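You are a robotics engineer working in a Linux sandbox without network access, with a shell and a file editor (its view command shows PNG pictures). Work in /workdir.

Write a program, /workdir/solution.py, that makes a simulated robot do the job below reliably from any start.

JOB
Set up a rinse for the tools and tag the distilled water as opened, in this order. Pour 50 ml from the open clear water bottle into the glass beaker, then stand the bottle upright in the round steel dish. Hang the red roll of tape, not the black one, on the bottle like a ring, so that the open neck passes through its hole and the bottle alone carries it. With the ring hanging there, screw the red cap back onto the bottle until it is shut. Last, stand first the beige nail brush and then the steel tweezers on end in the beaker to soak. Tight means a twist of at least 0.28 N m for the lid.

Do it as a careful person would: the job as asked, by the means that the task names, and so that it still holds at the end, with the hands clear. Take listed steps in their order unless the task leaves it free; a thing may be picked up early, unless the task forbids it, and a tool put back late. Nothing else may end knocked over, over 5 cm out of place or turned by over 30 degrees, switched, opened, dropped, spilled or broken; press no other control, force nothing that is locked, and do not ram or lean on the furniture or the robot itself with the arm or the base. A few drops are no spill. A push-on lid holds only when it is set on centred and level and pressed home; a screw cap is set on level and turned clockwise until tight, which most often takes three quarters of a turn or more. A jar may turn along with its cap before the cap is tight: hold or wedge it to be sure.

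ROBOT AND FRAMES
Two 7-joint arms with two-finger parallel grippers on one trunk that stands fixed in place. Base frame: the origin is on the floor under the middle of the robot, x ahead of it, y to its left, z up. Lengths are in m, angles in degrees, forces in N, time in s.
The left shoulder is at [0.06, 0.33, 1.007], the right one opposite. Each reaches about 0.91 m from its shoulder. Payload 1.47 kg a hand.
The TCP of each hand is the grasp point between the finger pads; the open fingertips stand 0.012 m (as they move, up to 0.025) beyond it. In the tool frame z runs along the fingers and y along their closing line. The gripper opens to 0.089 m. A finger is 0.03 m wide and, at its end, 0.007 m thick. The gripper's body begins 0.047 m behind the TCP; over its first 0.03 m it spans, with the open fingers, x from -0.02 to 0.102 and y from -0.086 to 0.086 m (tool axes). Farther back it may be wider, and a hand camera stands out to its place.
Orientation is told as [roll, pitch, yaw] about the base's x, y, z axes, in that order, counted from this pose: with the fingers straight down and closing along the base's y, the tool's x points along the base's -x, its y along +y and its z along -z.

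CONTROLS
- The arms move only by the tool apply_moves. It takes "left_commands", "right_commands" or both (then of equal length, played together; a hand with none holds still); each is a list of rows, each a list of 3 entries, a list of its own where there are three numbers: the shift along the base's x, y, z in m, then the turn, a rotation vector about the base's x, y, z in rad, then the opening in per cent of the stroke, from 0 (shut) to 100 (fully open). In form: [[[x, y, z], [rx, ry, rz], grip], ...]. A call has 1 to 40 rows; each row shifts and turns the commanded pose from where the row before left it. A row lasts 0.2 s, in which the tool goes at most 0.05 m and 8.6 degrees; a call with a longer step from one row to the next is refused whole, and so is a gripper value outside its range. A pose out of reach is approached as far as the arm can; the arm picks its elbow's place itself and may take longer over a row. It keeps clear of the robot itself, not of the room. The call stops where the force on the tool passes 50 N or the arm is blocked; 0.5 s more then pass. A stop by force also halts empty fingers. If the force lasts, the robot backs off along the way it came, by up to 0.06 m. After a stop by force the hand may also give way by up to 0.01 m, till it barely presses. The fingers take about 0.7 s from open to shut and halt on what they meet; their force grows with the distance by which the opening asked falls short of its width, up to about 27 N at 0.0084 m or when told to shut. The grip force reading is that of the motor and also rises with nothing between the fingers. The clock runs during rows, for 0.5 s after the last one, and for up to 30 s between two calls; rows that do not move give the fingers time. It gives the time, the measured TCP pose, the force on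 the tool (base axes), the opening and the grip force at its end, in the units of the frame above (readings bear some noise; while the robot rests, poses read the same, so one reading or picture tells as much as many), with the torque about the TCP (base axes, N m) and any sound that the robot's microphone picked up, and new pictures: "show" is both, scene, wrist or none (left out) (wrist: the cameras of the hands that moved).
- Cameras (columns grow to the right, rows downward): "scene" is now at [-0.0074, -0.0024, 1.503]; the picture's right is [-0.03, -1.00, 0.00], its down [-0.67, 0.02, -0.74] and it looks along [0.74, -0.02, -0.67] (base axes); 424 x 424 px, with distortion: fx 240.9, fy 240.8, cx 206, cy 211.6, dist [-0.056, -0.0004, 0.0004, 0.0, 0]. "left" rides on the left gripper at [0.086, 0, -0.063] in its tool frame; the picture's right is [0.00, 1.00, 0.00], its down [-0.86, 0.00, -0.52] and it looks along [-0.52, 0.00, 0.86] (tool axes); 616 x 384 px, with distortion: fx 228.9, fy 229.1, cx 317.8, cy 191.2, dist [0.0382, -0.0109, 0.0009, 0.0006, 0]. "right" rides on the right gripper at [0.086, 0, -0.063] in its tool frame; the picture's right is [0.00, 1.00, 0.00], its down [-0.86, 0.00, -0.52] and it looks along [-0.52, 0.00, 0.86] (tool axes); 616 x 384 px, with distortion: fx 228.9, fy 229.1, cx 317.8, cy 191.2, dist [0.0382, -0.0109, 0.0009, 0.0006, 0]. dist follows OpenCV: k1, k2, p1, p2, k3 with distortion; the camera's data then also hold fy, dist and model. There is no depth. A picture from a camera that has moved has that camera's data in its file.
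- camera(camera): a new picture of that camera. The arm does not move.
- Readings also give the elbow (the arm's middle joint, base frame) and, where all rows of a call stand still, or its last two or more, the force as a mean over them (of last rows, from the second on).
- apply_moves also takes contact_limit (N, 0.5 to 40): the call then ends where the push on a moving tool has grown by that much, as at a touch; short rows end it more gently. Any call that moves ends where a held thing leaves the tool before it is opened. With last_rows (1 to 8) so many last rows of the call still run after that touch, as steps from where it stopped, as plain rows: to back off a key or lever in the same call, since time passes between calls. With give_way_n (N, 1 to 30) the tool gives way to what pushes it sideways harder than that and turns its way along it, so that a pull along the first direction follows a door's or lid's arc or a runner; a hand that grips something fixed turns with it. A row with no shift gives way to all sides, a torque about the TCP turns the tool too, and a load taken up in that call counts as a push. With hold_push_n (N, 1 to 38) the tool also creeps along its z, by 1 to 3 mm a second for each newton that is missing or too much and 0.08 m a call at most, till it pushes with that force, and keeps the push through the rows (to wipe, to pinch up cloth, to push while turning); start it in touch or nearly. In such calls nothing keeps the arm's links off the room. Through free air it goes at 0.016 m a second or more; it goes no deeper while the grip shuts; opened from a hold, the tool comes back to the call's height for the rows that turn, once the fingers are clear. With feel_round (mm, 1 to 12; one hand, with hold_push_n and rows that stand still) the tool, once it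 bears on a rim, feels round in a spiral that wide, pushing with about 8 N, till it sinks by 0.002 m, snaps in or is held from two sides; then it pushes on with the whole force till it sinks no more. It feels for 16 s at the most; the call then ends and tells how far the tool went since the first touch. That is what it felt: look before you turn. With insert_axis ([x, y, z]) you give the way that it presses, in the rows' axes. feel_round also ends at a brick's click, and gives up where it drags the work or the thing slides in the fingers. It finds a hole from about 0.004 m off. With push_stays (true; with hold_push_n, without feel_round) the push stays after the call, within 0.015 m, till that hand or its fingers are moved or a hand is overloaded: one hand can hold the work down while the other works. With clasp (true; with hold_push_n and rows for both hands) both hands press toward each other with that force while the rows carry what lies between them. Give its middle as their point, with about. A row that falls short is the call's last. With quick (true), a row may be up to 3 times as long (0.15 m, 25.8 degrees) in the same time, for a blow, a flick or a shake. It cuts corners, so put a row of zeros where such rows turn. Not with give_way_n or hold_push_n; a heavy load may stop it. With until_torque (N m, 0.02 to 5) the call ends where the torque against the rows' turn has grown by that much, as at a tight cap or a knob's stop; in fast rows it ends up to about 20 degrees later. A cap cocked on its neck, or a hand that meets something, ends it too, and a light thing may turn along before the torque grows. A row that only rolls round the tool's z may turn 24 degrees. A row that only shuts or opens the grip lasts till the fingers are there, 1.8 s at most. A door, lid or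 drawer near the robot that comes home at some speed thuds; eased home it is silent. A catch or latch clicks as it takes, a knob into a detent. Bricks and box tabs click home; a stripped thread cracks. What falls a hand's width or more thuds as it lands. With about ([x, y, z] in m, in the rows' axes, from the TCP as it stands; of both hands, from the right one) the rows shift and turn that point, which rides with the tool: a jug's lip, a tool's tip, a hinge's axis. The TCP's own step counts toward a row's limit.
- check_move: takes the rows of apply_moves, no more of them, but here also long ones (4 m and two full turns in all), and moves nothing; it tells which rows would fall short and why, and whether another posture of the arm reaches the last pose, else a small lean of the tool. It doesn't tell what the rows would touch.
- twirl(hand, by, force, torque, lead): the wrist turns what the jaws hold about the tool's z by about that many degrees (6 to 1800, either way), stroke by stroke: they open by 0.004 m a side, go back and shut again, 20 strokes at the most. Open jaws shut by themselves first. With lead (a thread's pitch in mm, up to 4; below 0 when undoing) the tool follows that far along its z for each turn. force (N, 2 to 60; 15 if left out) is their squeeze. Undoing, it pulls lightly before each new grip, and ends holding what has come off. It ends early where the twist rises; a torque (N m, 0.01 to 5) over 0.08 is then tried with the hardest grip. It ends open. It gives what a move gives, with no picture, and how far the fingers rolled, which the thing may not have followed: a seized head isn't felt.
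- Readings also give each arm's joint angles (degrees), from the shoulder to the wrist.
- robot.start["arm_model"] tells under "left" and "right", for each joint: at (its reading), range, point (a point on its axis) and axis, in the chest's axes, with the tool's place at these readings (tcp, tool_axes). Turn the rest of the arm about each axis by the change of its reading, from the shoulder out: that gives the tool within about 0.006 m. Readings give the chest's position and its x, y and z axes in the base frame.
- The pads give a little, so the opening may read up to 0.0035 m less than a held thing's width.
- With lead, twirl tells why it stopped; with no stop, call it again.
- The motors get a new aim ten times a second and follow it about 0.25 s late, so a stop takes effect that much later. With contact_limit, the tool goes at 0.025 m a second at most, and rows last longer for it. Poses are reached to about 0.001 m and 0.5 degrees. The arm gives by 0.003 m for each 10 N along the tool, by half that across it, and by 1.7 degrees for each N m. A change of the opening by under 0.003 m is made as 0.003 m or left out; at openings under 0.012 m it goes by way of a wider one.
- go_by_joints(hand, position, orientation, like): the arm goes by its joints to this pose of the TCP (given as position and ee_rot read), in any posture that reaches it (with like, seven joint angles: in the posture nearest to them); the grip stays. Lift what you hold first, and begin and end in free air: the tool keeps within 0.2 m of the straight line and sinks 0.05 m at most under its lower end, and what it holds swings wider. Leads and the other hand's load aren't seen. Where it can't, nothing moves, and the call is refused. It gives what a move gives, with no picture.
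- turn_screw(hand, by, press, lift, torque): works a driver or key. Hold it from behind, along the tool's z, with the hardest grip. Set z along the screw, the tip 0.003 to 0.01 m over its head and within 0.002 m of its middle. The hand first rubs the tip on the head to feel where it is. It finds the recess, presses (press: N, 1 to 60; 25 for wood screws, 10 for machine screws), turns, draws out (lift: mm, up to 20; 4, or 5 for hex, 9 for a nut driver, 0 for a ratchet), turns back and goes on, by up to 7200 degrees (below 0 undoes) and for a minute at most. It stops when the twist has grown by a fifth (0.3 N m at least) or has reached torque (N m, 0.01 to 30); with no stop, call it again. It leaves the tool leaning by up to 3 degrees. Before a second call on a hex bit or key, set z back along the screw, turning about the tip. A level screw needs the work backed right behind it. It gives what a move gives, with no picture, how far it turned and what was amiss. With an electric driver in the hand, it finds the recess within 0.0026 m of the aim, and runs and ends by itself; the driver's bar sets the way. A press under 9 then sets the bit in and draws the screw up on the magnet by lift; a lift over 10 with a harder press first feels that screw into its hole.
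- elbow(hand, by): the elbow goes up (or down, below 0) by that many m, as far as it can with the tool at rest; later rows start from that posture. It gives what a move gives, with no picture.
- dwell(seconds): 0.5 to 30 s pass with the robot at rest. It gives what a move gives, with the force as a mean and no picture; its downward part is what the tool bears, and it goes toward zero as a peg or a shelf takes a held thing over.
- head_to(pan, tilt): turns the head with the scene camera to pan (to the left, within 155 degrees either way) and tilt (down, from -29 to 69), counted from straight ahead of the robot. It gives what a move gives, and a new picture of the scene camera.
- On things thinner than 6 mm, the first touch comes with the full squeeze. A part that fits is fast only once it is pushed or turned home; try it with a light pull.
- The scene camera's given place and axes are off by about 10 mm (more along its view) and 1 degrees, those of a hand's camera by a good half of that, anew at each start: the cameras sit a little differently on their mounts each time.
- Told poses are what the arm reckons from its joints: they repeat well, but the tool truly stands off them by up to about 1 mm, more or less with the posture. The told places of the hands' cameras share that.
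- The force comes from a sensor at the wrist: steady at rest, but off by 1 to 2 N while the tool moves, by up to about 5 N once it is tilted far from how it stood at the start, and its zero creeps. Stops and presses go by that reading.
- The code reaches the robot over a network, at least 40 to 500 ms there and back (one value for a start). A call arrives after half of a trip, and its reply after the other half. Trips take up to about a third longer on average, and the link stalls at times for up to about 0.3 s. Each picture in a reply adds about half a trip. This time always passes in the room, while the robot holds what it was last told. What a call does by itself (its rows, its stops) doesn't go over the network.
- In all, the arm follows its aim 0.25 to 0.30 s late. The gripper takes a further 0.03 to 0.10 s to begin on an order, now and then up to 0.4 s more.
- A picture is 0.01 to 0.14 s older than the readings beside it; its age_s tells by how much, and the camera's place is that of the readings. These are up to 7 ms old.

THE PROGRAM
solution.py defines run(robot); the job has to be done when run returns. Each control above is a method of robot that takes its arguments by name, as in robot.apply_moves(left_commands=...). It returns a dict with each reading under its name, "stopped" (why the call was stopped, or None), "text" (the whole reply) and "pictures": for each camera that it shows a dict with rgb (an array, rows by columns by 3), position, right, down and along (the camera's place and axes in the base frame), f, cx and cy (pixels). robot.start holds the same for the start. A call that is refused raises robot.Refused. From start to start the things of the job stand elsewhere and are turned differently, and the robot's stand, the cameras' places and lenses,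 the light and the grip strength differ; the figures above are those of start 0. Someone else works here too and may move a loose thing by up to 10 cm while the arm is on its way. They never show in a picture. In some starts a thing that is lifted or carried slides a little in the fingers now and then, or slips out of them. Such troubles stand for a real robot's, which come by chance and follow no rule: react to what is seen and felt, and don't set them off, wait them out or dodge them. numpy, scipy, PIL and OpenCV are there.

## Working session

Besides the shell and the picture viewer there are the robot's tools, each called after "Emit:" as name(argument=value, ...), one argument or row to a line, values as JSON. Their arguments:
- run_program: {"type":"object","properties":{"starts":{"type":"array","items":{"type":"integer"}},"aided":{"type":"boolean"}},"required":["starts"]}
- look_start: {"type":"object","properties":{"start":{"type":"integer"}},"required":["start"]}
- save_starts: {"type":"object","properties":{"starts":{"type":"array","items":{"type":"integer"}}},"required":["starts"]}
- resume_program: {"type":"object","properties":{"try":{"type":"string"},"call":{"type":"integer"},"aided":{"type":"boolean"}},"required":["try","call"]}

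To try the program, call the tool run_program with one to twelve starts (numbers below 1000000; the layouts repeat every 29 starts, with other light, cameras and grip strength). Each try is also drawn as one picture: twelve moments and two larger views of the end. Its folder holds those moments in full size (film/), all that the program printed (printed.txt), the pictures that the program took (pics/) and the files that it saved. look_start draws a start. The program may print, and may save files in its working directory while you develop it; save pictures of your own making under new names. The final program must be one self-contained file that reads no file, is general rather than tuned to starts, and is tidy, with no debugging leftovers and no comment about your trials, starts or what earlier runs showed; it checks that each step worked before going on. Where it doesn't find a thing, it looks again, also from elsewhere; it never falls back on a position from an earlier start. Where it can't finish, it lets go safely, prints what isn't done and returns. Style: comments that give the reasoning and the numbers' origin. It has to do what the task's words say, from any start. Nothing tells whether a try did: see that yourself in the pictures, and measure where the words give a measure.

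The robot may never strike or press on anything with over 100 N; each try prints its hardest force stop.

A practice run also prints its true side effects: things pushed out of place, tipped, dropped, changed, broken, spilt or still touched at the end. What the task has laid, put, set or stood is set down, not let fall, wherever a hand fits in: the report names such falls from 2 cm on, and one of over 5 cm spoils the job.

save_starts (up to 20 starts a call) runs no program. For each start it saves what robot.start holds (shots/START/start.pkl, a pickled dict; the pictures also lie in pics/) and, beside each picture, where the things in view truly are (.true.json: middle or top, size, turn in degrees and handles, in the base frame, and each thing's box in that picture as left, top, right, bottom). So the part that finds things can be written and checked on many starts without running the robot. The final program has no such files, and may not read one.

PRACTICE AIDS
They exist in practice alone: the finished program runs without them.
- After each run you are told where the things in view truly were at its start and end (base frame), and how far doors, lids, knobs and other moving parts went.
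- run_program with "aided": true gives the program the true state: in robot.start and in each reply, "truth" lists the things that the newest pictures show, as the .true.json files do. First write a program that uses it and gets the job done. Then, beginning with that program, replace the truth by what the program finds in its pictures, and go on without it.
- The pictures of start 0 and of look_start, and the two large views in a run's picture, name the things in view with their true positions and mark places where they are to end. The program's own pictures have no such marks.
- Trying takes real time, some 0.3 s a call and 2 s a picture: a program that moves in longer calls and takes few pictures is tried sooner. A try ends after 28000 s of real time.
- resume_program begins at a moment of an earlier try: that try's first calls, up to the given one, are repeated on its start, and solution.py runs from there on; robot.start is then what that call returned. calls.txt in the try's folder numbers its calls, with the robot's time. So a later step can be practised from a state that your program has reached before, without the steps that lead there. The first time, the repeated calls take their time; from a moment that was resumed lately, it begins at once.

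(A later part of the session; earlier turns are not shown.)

```bash
cd /workdir; cat dev/rp.py; cat dev/pics.py; cat dev/wrap.py; cat dev/ih.py; cat dev/t125.py; cat dev/t128.py
```

```text
from core import *
class Run:
    def __init__(s,d):
        s.d=d=d if d.startswith('/') else '/workdir/runs/'+d; s.calls=pickle.load(open(d+'/calls.pkl','rb')); s.eyes={h:Eye() for h in HANDS}; s.state=[]; cur={}
        for n,a,r in s.calls:
            if isinstance(r,dict): cur={**cur,**r}
            s.state.append(cur)
        try: cal=pickle.load(open(d+'/cal.pkl','rb'))
        except FileNotFoundError:
            V=[s.view(i,h) for i in range(5) for h in HANDS]; calibrate(V); learn_wood(V); cal={h:(e.mount,e.wood) for h,e in s.eyes.items()}; pickle.dump(cal,open(d+'/cal.pkl','wb'))
        for h in HANDS: s.eyes[h].mount,s.eyes[h].wood=cal[h]
    def file(s,i,h):
        idx=[j for j,c in enumerate(s.calls) if isinstance(c[2],dict) and h in (c[2].get('pictures') or {})]
        F=sorted(glob.glob(f'{s.d}/pics/*_{h}.png')); assert len(F)==len(idx),(len(F),len(idx)); return F[idx.index(i)]
    def pic(s,i,h): return dict(s.calls[i][2]['pictures'][h],rgb=cv2.imread(s.file(i,h))[...,::-1].copy())
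    def view(s,i,h=None):
        h=h or s.calls[i][1]['camera']; r=s.state[i]
        return View(s.pic(i,h),s.eyes[h],pose(r[h+'_position'],from_angles(r[h+'_ee_rot'])),r[h+'_gripper_width'])
    def looks(s): return [i for i,c in enumerate(s.calls) if c[0]=='camera']
    def truth(s,i,k):
        tt=[t for t in tr(s.calls[i][2]) if t['name']==NAMES[k] and not(k is TAPE and t['yaw']==-90.0)]
        return tt[0] if tt else None
    def place(s,i,k):
        t=s.truth(i,k)
        if t is None: return None
        if k in (BEAKER,DISH): return pose([*t['top'][:2],BENCH])
        return pose(np.array(t['centre'])-[0,0,t['size'][2]/2],turn(UP,t['yaw']*k.long))
def whos(R):
    log=open(R.d+'/log.txt').read().split('\n'); return {int(l.split()[0]):l.split()[2] for l in log if l[:1].isdigit() and len(l.split())>2}
from rp import *
# pics.py run cols i i i ... : the pictures of those calls
R=Run(sys.argv[1]); out=[]
for a in sys.argv[3:]:
    i=int(a.rstrip('lr')); h={'l':'left','r':'right'}.get(a[-1]) or R.calls[i][1]['camera']; im=R.pic(i,h)['rgb']; cv2.putText(im,a,(4,16),0,.6,(255,255,0),2); out.append(im)
sheet(out,int(sys.argv[2]))


# ---- dev wrapper (not part of the final program)
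import pickle as _pickle, sys as _sys, traceback as _tb, time as _time
_core_run, _core_fit, _core_candidates, _core_print, _core_gauge, _core_let_run, _core_weighed = run, fit, candidates, print, gauge, Job.let_run, Stream.weighed
_NAMES = {'distilled water bottle': 'bottle', 'beaker': 'beaker', 'parts dish': 'dish', 'insulating tape': 'red tape', 'lid': 'cap', 'nail brush': 'nail brush', 'tweezers': 'tweezers'}
_MID = {'bottle': 0.1215, 'beaker': 0.095, 'dish': 0.02, 'red tape': 0.0095, 'cap': 0.011, 'nail brush': 0.017, 'tweezers': 0.0045}
_LOG = None; _core_sag = sag
def _log(*a): _core_print(*a, file=_LOG, flush=True)
def _mm(v): return '(' + ','.join(f'{1000 * x:.1f}' for x in v) + ')'
def _who():
    f, names = _sys._getframe(2), []
    while f:
        n = f.f_code.co_name
        if n in ('run', '_core_run'): break
        if n not in ('call', 'command', 'play', '<listcomp>', '<genexpr>'): names.append(n)
        f = f.f_back
    return '/'.join(names[::-1])
class _Recorder:
    def __init__(s, robot):
        s.robot, s.start, s.Refused, s.n, s.calls, s.truth = robot, robot.start, robot.Refused, 0, [], {}
        s.black = None; s.keep('start', {}, robot.start)
    def keep(s, name, args, r):
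        r = dict(r)
        if r.get('pictures'): r['pictures'] = {c: {k: v for k, v in p.items() if k != 'rgb'} for c, p in r['pictures'].items()}
        s.calls.append((name, args, r))
        T = r.get('truth') or []
        for t in (T['things'] if isinstance(T, dict) else T):
            n = _NAMES.get(t['name'])
            if n and r.get('pictures'):
                c = np.array(t.get('centre', t.get('top')))
                if n == 'beaker': c[2] += 0.091
                if n == 'dish': c[2] += 0.006
                if n == 'red tape':
                    if s.black is None and t.get('yaw') == -90.0: s.black = c
                    if s.black is not None and np.linalg.norm(c - s.black) < 0.004: continue
                old = s.truth.get(n)
                if old is not None and np.linalg.norm(c - old[0]) > 0.0015 and name != 'start': _log(f'      TRUE {n} {_mm(old[0])} -> {_mm(c)} yaw {t.get("yaw")} tilt {t.get("tilt")}')
                s.truth[n] = (c, t.get('yaw'), t.get('tilt'), s.n)
    def __getattr__(s, name):
        def call(**args):
            s.n += 1
            try: r = getattr(s.robot, name)(**args)
            except s.Refused as e:
                s.calls.append((name, args, e.__class__.__name__ + str(e))); _log(s.n, _who(), name, 'REFUSED', e); raise
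            h = args.get('hand') or ('left' if 'left_commands' in args else 'right'); info = ''
            if name == 'camera': info = args['camera']
            elif name == 'check_move': info = ' '.join(str(v) for k, v in r.items() if 'short' in k)[:300]
            elif name == 'dwell':
                z = from_angles(r['right_ee_rot'])[:, 2]
                info = f"{(np.array(r['right_torque']) + np.cross(LEVER * z, r['right_ft_force'])) @ np.cross(UP, z) / LEVER:.2f} {-r['right_mean force'][2]:.2f}"
            else:
                R = from_angles(r[h + '_ee_rot'])
                info = f"{h[0]} {_mm(r[h + '_position'])} x^{np.degrees(np.arccos(np.clip(R[2, 0], -1, 1))):.1f} w{r[h + '_gripper_width'] * 1000:.1f} F{r[h + '_ft_force']} q{[round(a) for a in r[h + '_joint angles']]}".replace(', ', ',')
                if name == 'twirl': info += f" rolled {r.get('fingers rolled')} strokes {r.get('strokes')}"
            _log(s.n, f"{r.get('t', 0):.1f}", _who(), info, *(['STOP', r['stopped'][:140]] if r.get('stopped') else []), *[l for l in r.get('text', '').split('\n') if 'heard' in l])
            s.keep(name, args, r)
            return r
        return call
def run(robot):
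    global _LOG, fit, candidates, print, gauge, sag
    _LOG = open('log.txt', 'w'); rec = _Recorder(robot)
    def fit(kind, views, guess, *a, **k):
        place, support = _core_fit(kind, views, guess, *a, **k)
        mid = apply(place, _MID.get(kind.name, 0.0095) * UP); t = rec.truth.get(kind.name)
        _log(f'      fit {kind.name} {support:.2f} at {_mm(mid)} lean {lean(place):.1f} d{_mm(place[:3, 3] - guess[:3, 3])}' + (f' err {_mm(mid - t[0])}' + '?' * (t[3] != rec.n) if t else ''))
        return place, support
    def candidates(kind, *a, **k):
        c = _core_candidates(kind, *a, **k); _log(f'      cand {kind.name}', [round(float(s), 2) for s, _ in c]); return c
    def gauge(view, beaker):
        r = _core_gauge(view, beaker); _log('   ~~ gauge', r if r is None else round(r, 1)); return r
    def let_run(s, azimuth, rest, more):
        a = s.stream.amount; _core_let_run(s, azimuth, rest, more); _log(f'   ~~ run {a:.1f} + {more:.1f} -> {s.stream.amount:.1f} onset {s.stream.mean(s.stream.onset):.2f} err {s.stream.gauge_error}')
    def weighed(s, loss):
        a = s.amount; _core_weighed(s, loss); _log(f'   ~~ weighed {loss:.1f}: {a:.1f} -> {s.amount:.1f}')
    Job.let_run, Stream.weighed = let_run, weighed
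    def print(*a):
        _core_print(*a); _log('>>>', *a); e = _sys.exc_info()[1]
        if e is not None and not isinstance(e, Trouble): _core_print('UNEXPECTED', _tb.format_exc()); _log(_tb.format_exc())
    def sag(view, bottle):
        r = _core_sag(view, bottle); _log('      sag', r if r is None else round(1000 * r, 1)); return r
    try: _core_run(rec)
    except Exception: _tb.print_exc(); _log(_tb.format_exc())
    _pickle.dump(rec.calls, open('calls.pkl', 'wb'))
from core import *
D=pickle.load(open('/tmp/inhand_b.pkl','rb'))
def V(x):
    e=Eye(); e.mount,e.wood=x['cal']; return View(dict(x['pic'],rgb=cv2.imdecode(x['pic']['rgb'],1)),e,x['tool'],x['w'])
NOM=inverse(pose(GRASP_H*UP,axes_from(X,UP)))
RUNS=sorted({x['run'] for x in D})
# collect the in-hand bottle views of all runs
from rp import *
import re
D=[]
for d in sorted(glob.glob('/workdir/runs/0[12]*_start*')):
    if not os.path.exists(d+'/calls.pkl') or not os.path.exists(d+'/log.txt'): continue
    if int(d.split('/')[-1][:3])<18: continue
    try: R=Run(d)
    except Exception as e: print(d,'skip',e); continue
    W=whos(R)
    for i in R.looks():
        if R.calls[i][1]['camera']=='right' and 0.055<R.state[i]['right_gripper_width']<0.075 and ('pour' in W.get(i,'') or 'dish' in W.get(i,'')) :
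            r=R.state[i]
            D.append(dict(run=d.split('/')[-1],i=i,who=W[i],pic=R.pic(i,'right'),tool=pose(r['right_position'],from_angles(r['right_ee_rot'])),w=r['right_gripper_width'],cal=(R.eyes['right'].mount,R.eyes['right'].wood),truth=R.truth(i,BOTTLE) if 'truth' in R.calls[i][2] else None))
    print(d,len(D),flush=True)
for x in D: x['pic']['rgb']=cv2.imencode('.png',x['pic']['rgb'])[1]
pickle.dump(D,open('/tmp/inhand_b.pkl','wb'))
from ih import *
def sag(view,place):
    band=circle(COLLAR_R,(COLLAR_LOW+COLLAR_TOP)/2,72)
    eye=apply(inverse(place),view.camera[:3,3])
    band=band[band[:,:2]@unit(eye[:2])>0.6*COLLAR_R]
    sags=np.arange(-0.01,0.065,0.0005)
    sh=sample(red(view),view.project(apply(place,band-sags[:,None,None]*UP))).mean(1)
    sh=np.convolve(sh,np.ones(7)/7,'same'); k=np.argmax(sh)
    other=sh[abs(sags-sags[k])>0.008].max()
    return sags[k],sh[k],other
if __name__=='__main__':
  for run in RUNS:
    S=np.array([sag(v,v.tool@NOM) for x in D if x['run']==run for v in [V(x)]])
    print(run,' '.join(f'{1000*s:.0f}' for s in S[:,0]),f'| min share {S[:,1].min():.2f} max other {S[:,2].max():.2f}')
```

```bash
cd /workdir; grep -v "fit bottle\|dwell\|check_move" runs/030_start343/log.txt | cut -c1-130 | sed -n 40,215p
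```

```text
8 25.7 persist/pour/take_bottle/reach_for/close_in/go/move r (454.1,-76.9,1020.2) x^0.3 w88.9 F[-0.4,-0.6,-0.1] q[47,-19,-33,156,1
9 0.0 persist/pour/take_bottle/reach_for/close_in/look right
      fit beaker 0.00 at (540.7,-133.7,845.0) lean 0.0 d(0.0,0.0,0.0)
      cand beaker [0.08, 0.08, 0.07]
      fit dish 0.00 at (614.9,219.6,770.0) lean 0.0 d(0.0,0.0,0.0)
      cand dish [0.3, 0.21, 0.14]
      fit dish 0.41 at (748.5,356.1,770.0) lean 0.0 d(5.6,8.5,0.0)
10 27.6 persist/pour/take_bottle/reach_for/close_in/move r (466.9,-58.0,930.5) x^0.0 w88.9 F[-0.1,-0.9,-0.1] q[48,6,-33,154,134,78
11 0.0 persist/pour/take_bottle/reach_for/close_in/look right
      fit beaker 0.00 at (540.7,-133.7,845.0) lean 0.0 d(0.0,0.0,0.0)
      cand beaker [0.12, 0.11, 0.09]
      fit dish 0.00 at (614.9,219.6,770.0) lean 0.0 d(0.0,0.0,0.0)
      cand dish [0.17, 0.14, 0.14]
12 29.2 persist/pour/take_bottle/reach_for/close_in/move r (480.0,-31.9,889.7) x^0.0 w88.9 F[-0.3,-1.2,-0.1] q[51,19,-32,149,140,8
13 0.0 persist/pour/take_bottle/reach_for/close_in/look right
      cand bottle [0.56, 0.06, 0.03]
      cand bottle [0.55, 0.06, 0.03]
      fit beaker 0.00 at (540.7,-133.7,845.0) lean 0.0 d(0.0,0.0,0.0)
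      cand beaker [0.15, 0.13, 0.09]
      fit dish 0.00 at (614.9,219.6,770.0) lean 0.0 d(0.0,0.0,0.0)
      cand dish [0.13, 0.11, 0.11]
14 33.0 persist/pour/take_bottle/reach_for/close_in/touch r (510.1,20.8,890.1) x^0.0 w88.9 F[-0.1,-1.0,-0.2] q[53,24,-27,140,148,8
15 34.1 persist/pour/take_bottle/weight -0.25 -0.06
16 35.2 persist/pour/take_bottle/weight -0.25 -0.08
17 36.3 persist/pour/take_bottle/weight -0.21 -0.07
18 37.4 persist/pour/take_bottle/weight -0.30 -0.08
19 39.0 persist/pour/take_bottle/lift/seize/move r (510.1,20.4,890.4) x^0.1 w69.1 F[-1.3,-1.4,2.8] q[53,24,-27,140,148,80,-161]
20 40.8 persist/pour/take_bottle/lift/back_out/move r (510.1,20.0,1010.4) x^0.1 w68.8 F[-0.3,-1.0,-2.2] q[55,2,-28,140,140,59,-156
21 0.0 persist/pour/take_bottle/lift/look right
      sag -1.5
22 42.1 persist/pour/weight 2.04 2.22
23 43.2 persist/pour/weight 1.99 2.22
24 44.3 persist/pour/weight 1.95 2.21
25 45.4 persist/pour/weight 1.95 2.17
26 0.0 persist/pour/go/can_reach 
27 48.0 persist/pour/go/move r (536.3,-211.9,1007.9) x^0.4 w68.8 F[-0.2,-1.0,-2.6] q[27,20,-48,126,93,107,-141]
28 51.7 persist/pour/move r (448.7,-196.7,948.5) x^69.9 w69.1 F[0.2,-0.8,-2.3] q[30,15,-49,143,88,104,-84]
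29 0.0 persist/pour/look right
      sag 3.5
      fit beaker 0.84 at (542.4,-130.3,845.0) lean 0.0 d(1.6,3.4,0.0)
      fit beaker 0.89 at (542.3,-130.1,845.0) lean 0.0 d(1.5,3.5,0.0)
      fit beaker 0.89 at (542.1,-130.1,845.0) lean 0.0 d(1.3,3.6,-0.0)
      fit beaker 0.89 at (542.2,-130.2,845.0) lean 0.0 d(1.5,3.5,0.0)
      fit beaker 0.89 at (542.2,-130.1,845.0) lean 0.0 d(1.5,3.6,0.0)
      fit beaker 0.89 at (542.2,-130.1,845.0) lean 0.0 d(1.5,3.6,0.0)
      fit beaker 0.89 at (542.3,-130.1,845.0) lean 0.0 d(1.5,3.5,0.0)
      fit beaker 0.82 at (542.1,-130.0,845.0) lean 0.0 d(1.4,3.7,0.0)
      fit beaker 0.92 at (542.8,-130.1,845.0) lean 0.0 d(2.0,3.6,-0.0)
      fit beaker 0.92 at (542.1,-129.7,845.0) lean 0.0 d(1.4,4.0,0.0)
      fit beaker 0.89 at (542.3,-130.2,845.0) lean 0.0 d(1.6,3.5,0.0)
      fit beaker 0.89 at (542.2,-130.0,845.0) lean 0.0 d(1.4,3.6,0.0)
      fit beaker 0.89 at (542.2,-130.1,845.0) lean 0.0 d(1.5,3.6,0.0)
30 53.7 persist/pour/fill/move r (434.3,-274.6,948.6) x^69.8 w69.1 F[-0.6,-1.0,-2.3] q[20,22,-54,138,78,115,-87]
31 0.0 persist/pour/fill/look right
      sag 2.0
      fit beaker 0.92 at (543.1,-128.4,845.0) lean 0.0 d(1.6,3.9,-0.0)
      fit beaker 0.92 at (543.2,-128.4,845.0) lean 0.0 d(1.6,3.9,-0.0)
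      fit beaker 0.92 at (543.1,-128.4,845.0) lean 0.0 d(1.6,3.8,-0.0)
      fit beaker 0.85 at (543.3,-128.3,845.0) lean 0.0 d(1.8,4.0,0.0)
      fit beaker 0.85 at (543.3,-128.3,845.0) lean 0.0 d(1.8,4.0,0.0)
      fit beaker 0.92 at (543.1,-128.4,845.0) lean 0.0 d(1.6,3.8,-0.0)
      fit beaker 0.92 at (543.1,-128.4,845.0) lean 0.0 d(1.6,3.8,-0.0)
      fit beaker 0.92 at (543.1,-128.4,845.0) lean 0.0 d(1.6,3.8,-0.0)
      fit beaker 0.92 at (543.1,-128.4,845.0) lean 0.0 d(1.6,3.8,-0.0)
      fit beaker 0.92 at (543.1,-128.4,845.0) lean 0.0 d(1.6,3.8,-0.0)
      fit beaker 0.92 at (544.0,-127.5,845.0) lean 0.0 d(2.4,4.7,-0.0)
      fit beaker 0.77 at (543.3,-127.7,845.0) lean 0.0 d(1.8,4.5,0.0)
      fit beaker 0.92 at (541.5,-128.9,845.0) lean 0.0 d(-0.0,3.4,-0.0)
      fit beaker 0.10 at (541.9,-132.3,850.2) lean 0.0 d(0.4,-0.1,-0.8)
      fit beaker 0.07 at (541.6,-132.2,850.8) lean 0.0 d(0.0,-0.0,-7.2)
      fit beaker 0.11 at (542.2,-132.4,867.5) lean 0.0 d(0.7,-0.1,2.5)
   ~~ gauge None
32 58.6 persist/pour/fill/move r (432.9,-111.7,881.5) x^89.0 w69.1 F[-0.2,-1.1,-2.5] q[34,24,-37,146,102,102,-74]
33 59.7 persist/pour/fill/weight 2.01 2.62
34 60.8 persist/pour/fill/weight 2.08 2.60
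35 61.9 persist/pour/fill/weight 2.02 2.60
36 63.0 persist/pour/fill/weight 2.08 2.60
   ~~ weighed 0.0: 0.0 -> 0.0
37 0.0 persist/pour/fill/look right
      sag 2.5
      fit beaker 0.38 at (542.6,-131.5,845.0) lean 0.0 d(1.1,0.7,0.0)
      fit beaker 0.31 at (542.5,-133.1,845.0) lean 0.0 d(1.0,-0.9,-0.0)
      fit beaker 0.38 at (542.5,-132.7,845.0) lean 0.0 d(1.0,-0.4,-0.0)
      fit beaker 0.31 at (542.5,-133.0,845.0) lean 0.0 d(1.0,-0.7,-0.0)
      fit beaker 0.38 at (542.5,-132.7,845.0) lean 0.0 d(1.0,-0.5,-0.0)
      fit beaker 0.38 at (542.5,-133.4,845.0) lean 0.0 d(1.0,-1.2,-0.0)
      fit beaker 0.31 at (542.5,-133.9,845.0) lean 0.0 d(1.0,-1.6,-0.0)
      fit beaker 0.31 at (542.3,-132.4,845.0) lean 0.0 d(0.8,-0.2,0.0)
      fit beaker 0.38 at (542.6,-132.6,845.0) lean 0.0 d(1.1,-0.4,-0.0)
      fit beaker 0.31 at (542.5,-133.1,845.0) lean 0.0 d(1.0,-0.9,-0.0)
      fit beaker 0.31 at (542.5,-133.5,845.0) lean 0.0 d(1.0,-1.3,-0.0)
      fit beaker 0.31 at (542.5,-133.5,845.0) lean 0.0 d(0.9,-1.2,-0.0)
      fit beaker 0.38 at (542.6,-132.5,845.0) lean 0.0 d(1.0,-0.2,-0.0)
      cand beaker [0.05, 0.05, 0.03]
>>> pour 50 ml into the beaker: lost sight of the beaker
38 69.7 persist/recover/back_out/move r (535.4,-211.8,1008.1) x^0.5 w68.8 F[-0.1,-1.0,-2.3] q[26,19,-47,126,92,106,-140]
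39 70.8 persist/pour/weight 2.04 2.49
40 71.9 persist/pour/weight 2.07 2.54
41 73.0 persist/pour/weight 2.06 2.56
42 74.0 persist/pour/weight 2.04 2.58
43 0.0 persist/pour/where/park/go/can_reach 
44 76.8 persist/pour/where/park/go/move r (560.2,-440.2,1100.6) x^0.2 w68.8 F[-0.2,-1.0,-1.9] q[15,9,-60,123,94,98,-128]
45 0.0 persist/pour/where/watch/go/can_reach 
46 81.3 persist/pour/where/watch/go/move l (529.0,-125.5,996.2) x^65.3 w88.9 F[-0.2,0.3,0.4] q[56,19,-12,97,-4,41,18]
47 0.0 persist/pour/where/watch/look left
      cand beaker [0.65, 0.26, 0.25]
      fit beaker 0.70 at (542.3,-131.4,845.0) lean 0.0 d(0.3,0.6,-0.0)
      fit beaker 0.70 at (542.3,-131.4,845.0) lean 0.0 d(0.3,0.6,-0.0)
      fit beaker 0.76 at (542.0,-131.4,845.0) lean 0.0 d(-0.0,0.6,-0.0)
      fit beaker 0.78 at (541.9,-131.4,845.0) lean 0.0 d(-0.1,0.6,-0.0)
      fit beaker 0.75 at (541.9,-131.4,845.0) lean 0.0 d(-0.1,0.6,-0.0)
      fit beaker 0.73 at (542.0,-131.5,845.0) lean 0.0 d(0.0,0.5,-0.0)
      fit beaker 0.70 at (541.6,-131.3,845.0) lean 0.0 d(-0.4,0.7,-0.0)
      fit beaker 0.73 at (541.7,-131.4,845.0) lean 0.0 d(-0.3,0.6,-0.0)
      fit beaker 0.75 at (542.1,-131.3,845.0) lean 0.0 d(0.1,0.7,-0.0)
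      fit beaker 0.75 at (542.3,-131.1,845.0) lean 0.0 d(0.3,0.9,-0.0)
      fit beaker 0.72 at (541.9,-131.3,845.0) lean 0.0 d(-0.1,0.7,-0.0)
      fit beaker 0.72 at (541.5,-131.0,845.0) lean 0.0 d(-0.5,1.0,-0.0)
      fit beaker 0.70 at (542.1,-131.5,845.0) lean 0.0 d(0.1,0.5,-0.0)
      fit beaker 0.33 at (610.5,109.5,845.0) lean 0.0 d(0.5,3.5,0.0)
      fit beaker 0.33 at (610.6,109.4,845.0) lean 0.0 d(0.6,3.4,0.0)
      fit beaker 0.36 at (611.1,109.5,845.0) lean 0.0 d(1.1,3.5,0.0)
      fit beaker 0.33 at (610.9,109.5,845.0) lean 0.0 d(0.9,3.5,0.0)
      fit beaker 0.33 at (610.8,109.5,845.0) lean 0.0 d(0.8,3.5,0.0)
      fit beaker 0.33 at (611.0,109.5,845.0) lean 0.0 d(1.0,3.5,0.0)
      fit beaker 0.33 at (611.0,109.5,845.0) lean 0.0 d(1.0,3.5,0.0)
      fit beaker 0.33 at (611.3,109.6,845.0) lean 0.0 d(1.3,3.6,0.0)
      fit beaker 0.33 at (609.4,109.0,845.0) lean 0.0 d(-0.6,3.0,0.0)
      fit beaker 0.38 at (612.1,110.2,845.0) lean 0.0 d(2.1,4.2,0.0)
      fit beaker 0.22 at (610.1,108.7,845.0) lean 0.0 d(0.1,2.7,0.0)
      fit beaker 0.30 at (609.5,110.1,845.0) lean 0.0 d(-0.5,4.1,0.0)
      fit beaker 0.33 at (608.1,109.3,845.0) lean 0.0 d(-1.9,3.3,0.0)
      fit beaker 0.41 at (717.3,101.7,845.0) lean 0.0 d(1.3,1.7,0.0)
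      fit beaker 0.41 at (717.3,101.7,845.0) lean 0.0 d(1.3,1.7,0.0)
      fit beaker 0.43 at (717.5,101.6,845.0) lean 0.0 d(1.5,1.6,0.0)
      fit beaker 0.41 at (717.7,101.6,845.0) lean 0.0 d(1.7,1.6,0.0)
      fit beaker 0.43 at (718.2,101.1,845.0) lean 0.0 d(2.2,1.1,-0.0)
      fit beaker 0.38 at (717.3,101.8,845.0) lean 0.0 d(1.3,1.8,0.0)
      fit beaker 0.41 at (717.2,101.9,845.0) lean 0.0 d(1.2,1.9,0.0)
      fit beaker 0.41 at (717.2,101.9,845.0) lean 0.0 d(1.2,1.9,0.0)
      fit beaker 0.41 at (717.7,101.9,845.0) lean 0.0 d(1.7,1.9,0.0)
      fit beaker 0.38 at (718.2,102.0,845.0) lean 0.0 d(2.2,2.0,0.0)
      fit beaker 0.38 at (718.1,101.6,845.0) lean 0.0 d(2.1,1.6,0.0)
      fit beaker 0.41 at (717.7,101.6,845.0) lean 0.0 d(1.7,1.6,0.0)
      fit beaker 0.43 at (717.6,101.6,845.0) lean 0.0 d(1.6,1.6,0.0)
48 0.0 persist/pour/park/go/can_reach 
49 86.0 persist/pour/park/go/move l (560.2,441.3,1099.4) x^65.0 w88.9 F[0.0,0.3,0.5] q[28,4,-53,96,28,80,-90]
50 0.0 persist/pour/go/can_reach 
51 89.0 persist/pour/go/move r (537.5,-210.6,1007.9) x^0.2 w68.8 F[-0.2,-1.3,-2.4] q[27,20,-47,126,93,107,-140]
52 92.8 persist/pour/move r (448.7,-194.4,948.1) x^69.8 w68.8 F[-0.3,-1.2,-2.7] q[30,15,-49,143,88,104,-84]
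53 0.0 persist/pour/look right
      sag 3.5
      fit beaker 0.92 at (542.4,-130.4,845.0) lean 0.0 d(0.4,1.0,0.0)
      fit beaker 0.95 at (542.3,-130.3,845.0) lean 0.0 d(0.4,1.1,0.0)
      fit beaker 0.97 at (542.2,-130.3,845.0) lean 0.0 d(0.2,1.1,-0.0)
      fit beaker 0.95 at (542.4,-130.5,845.0) lean 0.0 d(0.5,0.9,-0.0)
      fit beaker 0.95 at (542.4,-130.5,845.0) lean 0.0 d(0.5,0.9,0.0)
      fit beaker 0.97 at (542.3,-130.3,845.0) lean 0.0 d(0.4,1.1,0.0)
      fit beaker 0.97 at (542.3,-130.3,845.0) lean 0.0 d(0.4,1.1,0.0)
      fit beaker 0.87 at (542.2,-130.2,845.0) lean 0.0 d(0.3,1.2,0.0)
      fit beaker 0.97 at (542.8,-130.2,845.0) lean 0.0 d(0.9,1.2,-0.0)
      fit beaker 0.97 at (542.3,-130.0,845.0) lean 0.0 d(0.4,1.4,0.0)
      fit beaker 0.95 at (542.4,-130.4,845.0) lean 0.0 d(0.4,1.0,0.0)
      fit beaker 0.95 at (542.3,-130.3,845.0) lean 0.0 d(0.4,1.1,0.0)
      fit beaker 0.95 at (542.3,-130.3,845.0) lean 0.0 d(0.4,1.1,0.0)
54 94.8 persist/pour/fill/move r (436.9,-273.8,950.4) x^70.2 w68.8 F[-0.2,-1.1,-2.7] q[20,22,-54,137,78,115,-86]
55 0.0 persist/pour/fill/look right
      sag 2.0
      fit beaker 0.69 at (543.4,-128.3,845.0) lean 0.0 d(1.3,2.7,0.0)
      fit beaker 0.69 at (543.4,-128.3,845.0) lean 0.0 d(1.3,2.7,0.0)
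      fit beaker 0.69 at (543.4,-128.3,845.0) lean 0.0 d(1.3,2.7,0.0)
      fit beaker 0.69 at (543.4,-128.3,845.0) lean 0.0 d(1.3,2.7,0.0)
      fit beaker 0.69 at (543.4,-128.3,845.0) lean 0.0 d(1.3,2.7,0.0)
      fit beaker 0.69 at (543.4,-128.3,845.0) lean 0.0 d(1.3,2.7,0.0)
      fit beaker 0.69 at (543.4,-128.3,845.0) lean 0.0 d(1.3,2.7,0.0)
      fit beaker 0.69 at (543.4,-128.3,845.0) lean 0.0 d(1.3,2.7,0.0)
```

```bash
cd /workdir; grep -n "sag None\|>>>" -B2 runs/030_start343/log.txt | grep "look\|sag\|>>>" | cut -c1-110; grep "persist/pour/fill/look" runs/030_start343/log.txt | cut -d' ' -f1 | tr '\n' ' '
```

```text
155:>>> pour 50 ml into the beaker: lost sight of the beaker
258-61 0.0 persist/pour/fill/look right
259:      sag None
260:>>> pour 50 ml into the beaker: the bottle has slid down in the fingers
306-91 0.0 persist/pour/look right
307:      sag None
308:>>> pour 50 ml into the beaker: the bottle has slid down in the fingers
354-121 0.0 persist/pour/look right
355:      sag None
356:>>> pour 50 ml into the beaker: the bottle has slid down in the fingers
522:>>> pour 50 ml into the beaker: lost sight of the beaker
620:>>> pour 50 ml into the beaker: lost sight of the beaker
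827:>>> poured 54 ml
1094:>>> done
31 37 55 61 153 159 165 171 189 195 234 240 246 252 259 
```

```bash
cd /workdir/dev; export OMP_NUM_THREADS=1 OPENBLAS_NUM_THREADS=1; python3 pics.py 030_start343 2 37 55 61 91 171 195
```

```text
(no output)
```

View /workdir/v/a.png

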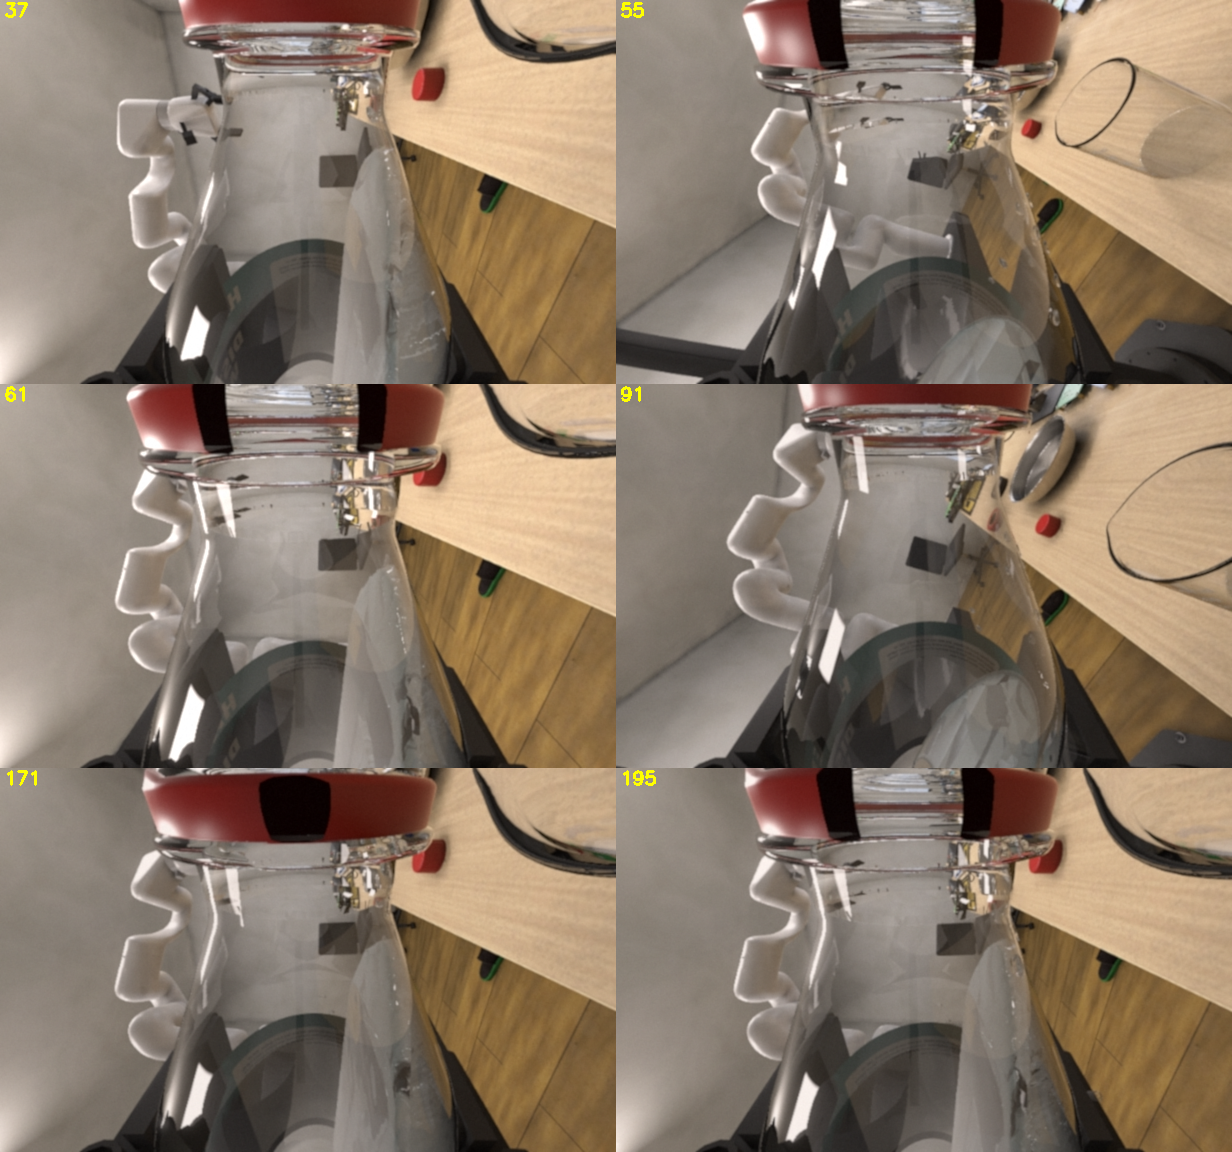

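```bash
cd /workdir; grep -v "fit beaker\|fit dish\|cand\|dwell\|check_move\|weight\|can_reach" runs/030_start343/log.txt | sed 's/persist\///; s/ F\[.*//' | cut -c1-110 | sed -n 38,150p
```

```text
28 51.7 pour/move r (448.7,-196.7,948.5) x^69.9 w69.1
29 0.0 pour/look right
      sag 3.5
      fit bottle 0.66 at (435.0,-195.9,941.8) lean 70.0 d(0.0,-0.0,0.0)
      fit bottle 0.71 at (434.9,-198.2,941.8) lean 70.0 d(-0.2,-2.3,0.0)
      fit bottle 0.35 at (434.8,-192.4,941.7) lean 70.0 d(1.0,9.1,-0.1)
30 53.7 pour/fill/move r (434.3,-274.6,948.6) x^69.8 w69.1
31 0.0 pour/fill/look right
      sag 2.0
      fit bottle 0.63 at (420.6,-273.9,941.9) lean 69.9 d(0.0,-0.0,0.0)
      fit bottle 0.68 at (421.1,-273.9,942.4) lean 69.9 d(0.4,0.0,0.5)
      fit bottle 0.78 at (421.7,-266.8,942.3) lean 69.9 d(2.7,15.4,0.5)
   ~~ gauge None
32 58.6 pour/fill/move r (432.9,-111.7,881.5) x^89.0 w69.1
   ~~ weighed 0.0: 0.0 -> 0.0
37 0.0 pour/fill/look right
      sag 2.5
      fit bottle 0.65 at (417.7,-110.6,879.5) lean 89.0 d(0.0,-0.0,0.0)
      fit bottle 0.64 at (413.7,-128.1,879.1) lean 89.0 d(-4.0,-17.5,-0.4)
      fit bottle 0.00 at (417.7,-110.6,879.5) lean 89.0 d(0.0,0.0,0.0)
>>> pour 50 ml into the beaker: lost sight of the beaker
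38 69.7 recover/back_out/move r (535.4,-211.8,1008.1) x^0.5 w68.8
44 76.8 pour/where/park/go/move r (560.2,-440.2,1100.6) x^0.2 w68.8
46 81.3 pour/where/watch/go/move l (529.0,-125.5,996.2) x^65.3 w88.9
47 0.0 pour/where/watch/look left
49 86.0 pour/park/go/move l (560.2,441.3,1099.4) x^65.0 w88.9
51 89.0 pour/go/move r (537.5,-210.6,1007.9) x^0.2 w68.8
52 92.8 pour/move r (448.7,-194.4,948.1) x^69.8 w68.8
53 0.0 pour/look right
      sag 3.5
      fit bottle 0.05 at (435.0,-193.7,941.4) lean 69.9 d(-0.0,0.0,-0.0)
      fit bottle 0.46 at (433.3,-193.8,940.2) lean 69.9 d(-1.8,-0.1,-1.2)
      fit bottle 0.08 at (420.1,-178.1,931.7) lean 70.1 d(-11.1,31.6,-9.4)
54 94.8 pour/fill/move r (436.9,-273.8,950.4) x^70.2 w68.8
55 0.0 pour/fill/look right
      sag 2.0
      fit bottle 0.47 at (421.4,-273.1,942.6) lean 70.3 d(0.0,0.0,0.0)
      fit bottle 0.49 at (422.1,-271.0,941.8) lean 70.3 d(0.7,2.2,-0.7)
      fit bottle 0.32 at (411.9,-279.0,939.4) lean 70.6 d(-11.5,-27.7,-2.5)
   ~~ gauge None
56 99.8 pour/fill/move r (434.4,-109.4,882.4) x^88.6 w68.8
   ~~ weighed 0.0: 0.0 -> 0.0
61 0.0 pour/fill/look right
      sag None
>>> pour 50 ml into the beaker: the bottle has slid down in the fingers
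62 110.5 recover/back_out/move r (537.1,-209.5,1008.5) x^0.0 w68.8
64 112.6 recover/put_down/go/move r (509.0,-244.9,1008.2) x^0.4 w68.8
65 114.2 recover/put_down/lower/move r (508.8,-245.9,928.8) x^0.0 w68.8
66 117.2 recover/put_down/lower/touch r (508.5,-245.7,893.3) x^0.0 w68.8
67 118.3 recover/put_down/lower/release/move r (508.5,-245.7,893.3) x^0.0 w88.9
68 120.5 recover/put_down/lower/back_out/move r (471.9,-350.2,1023.5) x^0.0 w88.9
70 122.5 pour/take_bottle/reach_for/close_in/go/move r (456.5,-343.3,1020.4) x^0.2 w88.9
71 0.0 pour/take_bottle/reach_for/close_in/look right
      fit bottle 0.77 at (507.4,-253.1,871.5) lean 0.1 d(-2.4,-4.7,0.0)
      fit bottle 0.77 at (507.4,-253.1,871.5) lean 0.1 d(-0.0,-0.0,0.0)
72 124.4 pour/take_bottle/reach_for/close_in/move r (462.6,-331.7,929.4) x^0.4 w88.9
73 0.0 pour/take_bottle/reach_for/close_in/look right
      fit bottle 0.70 at (507.4,-253.0,871.5) lean 0.1 d(0.0,0.1,-0.0)
      fit bottle 0.70 at (507.4,-253.0,871.5) lean 0.1 d(-0.0,0.0,0.0)
74 125.9 pour/take_bottle/reach_for/close_in/move r (477.9,-305.4,890.7) x^0.4 w88.9
75 0.0 pour/take_bottle/reach_for/close_in/look right
      fit bottle 0.53 at (507.2,-252.9,871.5) lean 0.1 d(-0.2,0.1,0.0)
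      fit bottle 0.52 at (507.2,-252.9,871.5) lean 0.1 d(0.0,-0.0,-0.0)
76 129.6 pour/take_bottle/reach_for/close_in/touch r (508.4,-253.1,889.3) x^0.3 w88.9
81 135.7 pour/take_bottle/lift/seize/move r (508.1,-253.4,889.7) x^0.3 w71.3
82 137.6 pour/take_bottle/lift/back_out/move r (508.0,-253.6,1009.4) x^0.2 w70.9
83 0.0 pour/take_bottle/lift/look right
      sag -1.0
      fit bottle 0.41 at (507.1,-253.1,991.2) lean 0.2 d(-0.0,-0.0,-0.0)
      fit bottle 0.85 at (507.3,-255.6,995.0) lean 0.2 d(0.2,-2.4,3.8)
      fit bottle 0.73 at (507.5,-255.3,995.0) lean 0.4 d(0.2,-2.8,3.8)
89 144.1 pour/go/move r (538.1,-209.2,1007.3) x^0.3 w70.9
90 148.0 pour/move r (449.0,-194.0,947.7) x^69.6 w70.9
91 0.0 pour/look right
      sag None
>>> pour 50 ml into the beaker: the bottle has slid down in the fingers
92 152.4 recover/back_out/move r (539.1,-209.7,1007.5) x^0.3 w70.9
94 154.3 recover/put_down/go/move r (509.1,-246.3,1006.1) x^0.5 w70.9
95 155.9 recover/put_down/lower/move r (509.7,-246.2,925.8) x^0.7 w70.9
96 158.8 recover/put_down/lower/touch r (509.8,-246.2,890.4) x^0.5 w70.9
97 160.1 recover/put_down/lower/release/move r (509.8,-246.2,890.3) x^0.5 w88.9
98 162.3 recover/put_down/lower/back_out/move r (510.6,-356.5,1019.9) x^0.4 w88.9
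100 164.8 pour/take_bottle/reach_for/close_in/go/move r (456.3,-343.4,1019.7) x^0.2 w88.9
101 0.0 pour/take_bottle/reach_for/close_in/look right
      fit bottle 0.81 at (513.4,-245.3,871.5) lean 0.2 d(3.2,2.9,0.0)
      fit bottle 0.82 at (513.4,-245.4,871.5) lean 0.2 d(-0.0,-0.0,-0.0)
102 166.7 pour/take_bottle/reach_for/close_in/move r (468.8,-324.1,929.5) x^0.3 w88.9
103 0.0 pour/take_bottle/reach_for/close_in/look right
      fit bottle 0.70 at (513.3,-245.6,871.5) lean 0.2 d(-0.1,-0.2,-0.0)
      fit bottle 0.70 at (513.3,-245.6,871.5) lean 0.2 d(0.0,-0.0,0.0)
104 168.2 pour/take_bottle/reach_for/close_in/move r (484.1,-298.4,890.2) x^0.3 w88.9
105 0.0 pour/take_bottle/reach_for/close_in/look right
      fit bottle 0.60 at (512.7,-245.4,871.5) lean 0.2 d(-0.5,0.2,-0.0)
      fit bottle 0.60 at (512.8,-245.4,871.5) lean 0.2 d(0.0,-0.0,0.0)
106 171.9 pour/take_bottle/reach_for/close_in/touch r (512.8,-243.7,889.6) x^0.3 w88.9
111 177.8 pour/take_bottle/lift/seize/move r (512.5,-244.1,889.9) x^0.0 w70.6
112 179.7 pour/take_bottle/lift/back_out/move r (512.6,-244.7,1009.9) x^0.1 w70.6
113 0.0 pour/take_bottle/lift/look right
      sag -2.0
      fit bottle 0.57 at (512.9,-246.0,991.5) lean 0.2 d(0.0,-0.0,-0.0)
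      fit bottle 0.52 at (512.8,-246.6,992.3) lean 0.2 d(-0.0,-0.6,0.8)
      fit bottle 0.55 at (506.0,-258.7,992.9) lean 7.8 d(-15.1,-27.3,2.5)
119 186.3 pour/go/move r (537.8,-210.0,1011.8) x^0.0 w70.6
120 189.9 pour/move r (452.6,-195.9,948.8) x^69.7 w70.9
121 0.0 pour/look right
      sag None
>>> pour 50 ml into the beaker: the bottle has slid down in the fingers
122 194.3 recover/back_out/move r (539.0,-210.1,1011.5) x^0.8 w70.6
124 196.7 recover/put_down/go/move r (509.4,-246.6,1010.4) x^0.1 w70.6
125 198.3 recover/put_down/lower/move r (510.5,-247.2,928.9) x^0.1 w70.6
126 201.5 recover/put_down/lower/touch r (509.8,-247.4,890.1) x^0.4 w70.6
127 202.5 recover/put_down/lower/release/move r (508.3,-246.6,890.2) x^0.5 w88.9
128 205.6 recover/put_down/lower/back_out/move r (456.6,-342.9,1020.3) x^0.3 w88.9
```

```bash
cd /workdir/dev; export OMP_NUM_THREADS=1 OPENBLAS_NUM_THREADS=1; python3 pics.py 030_start343 3 21 29 31 37 53 55 61 83 91
```

```text
(no output)
```

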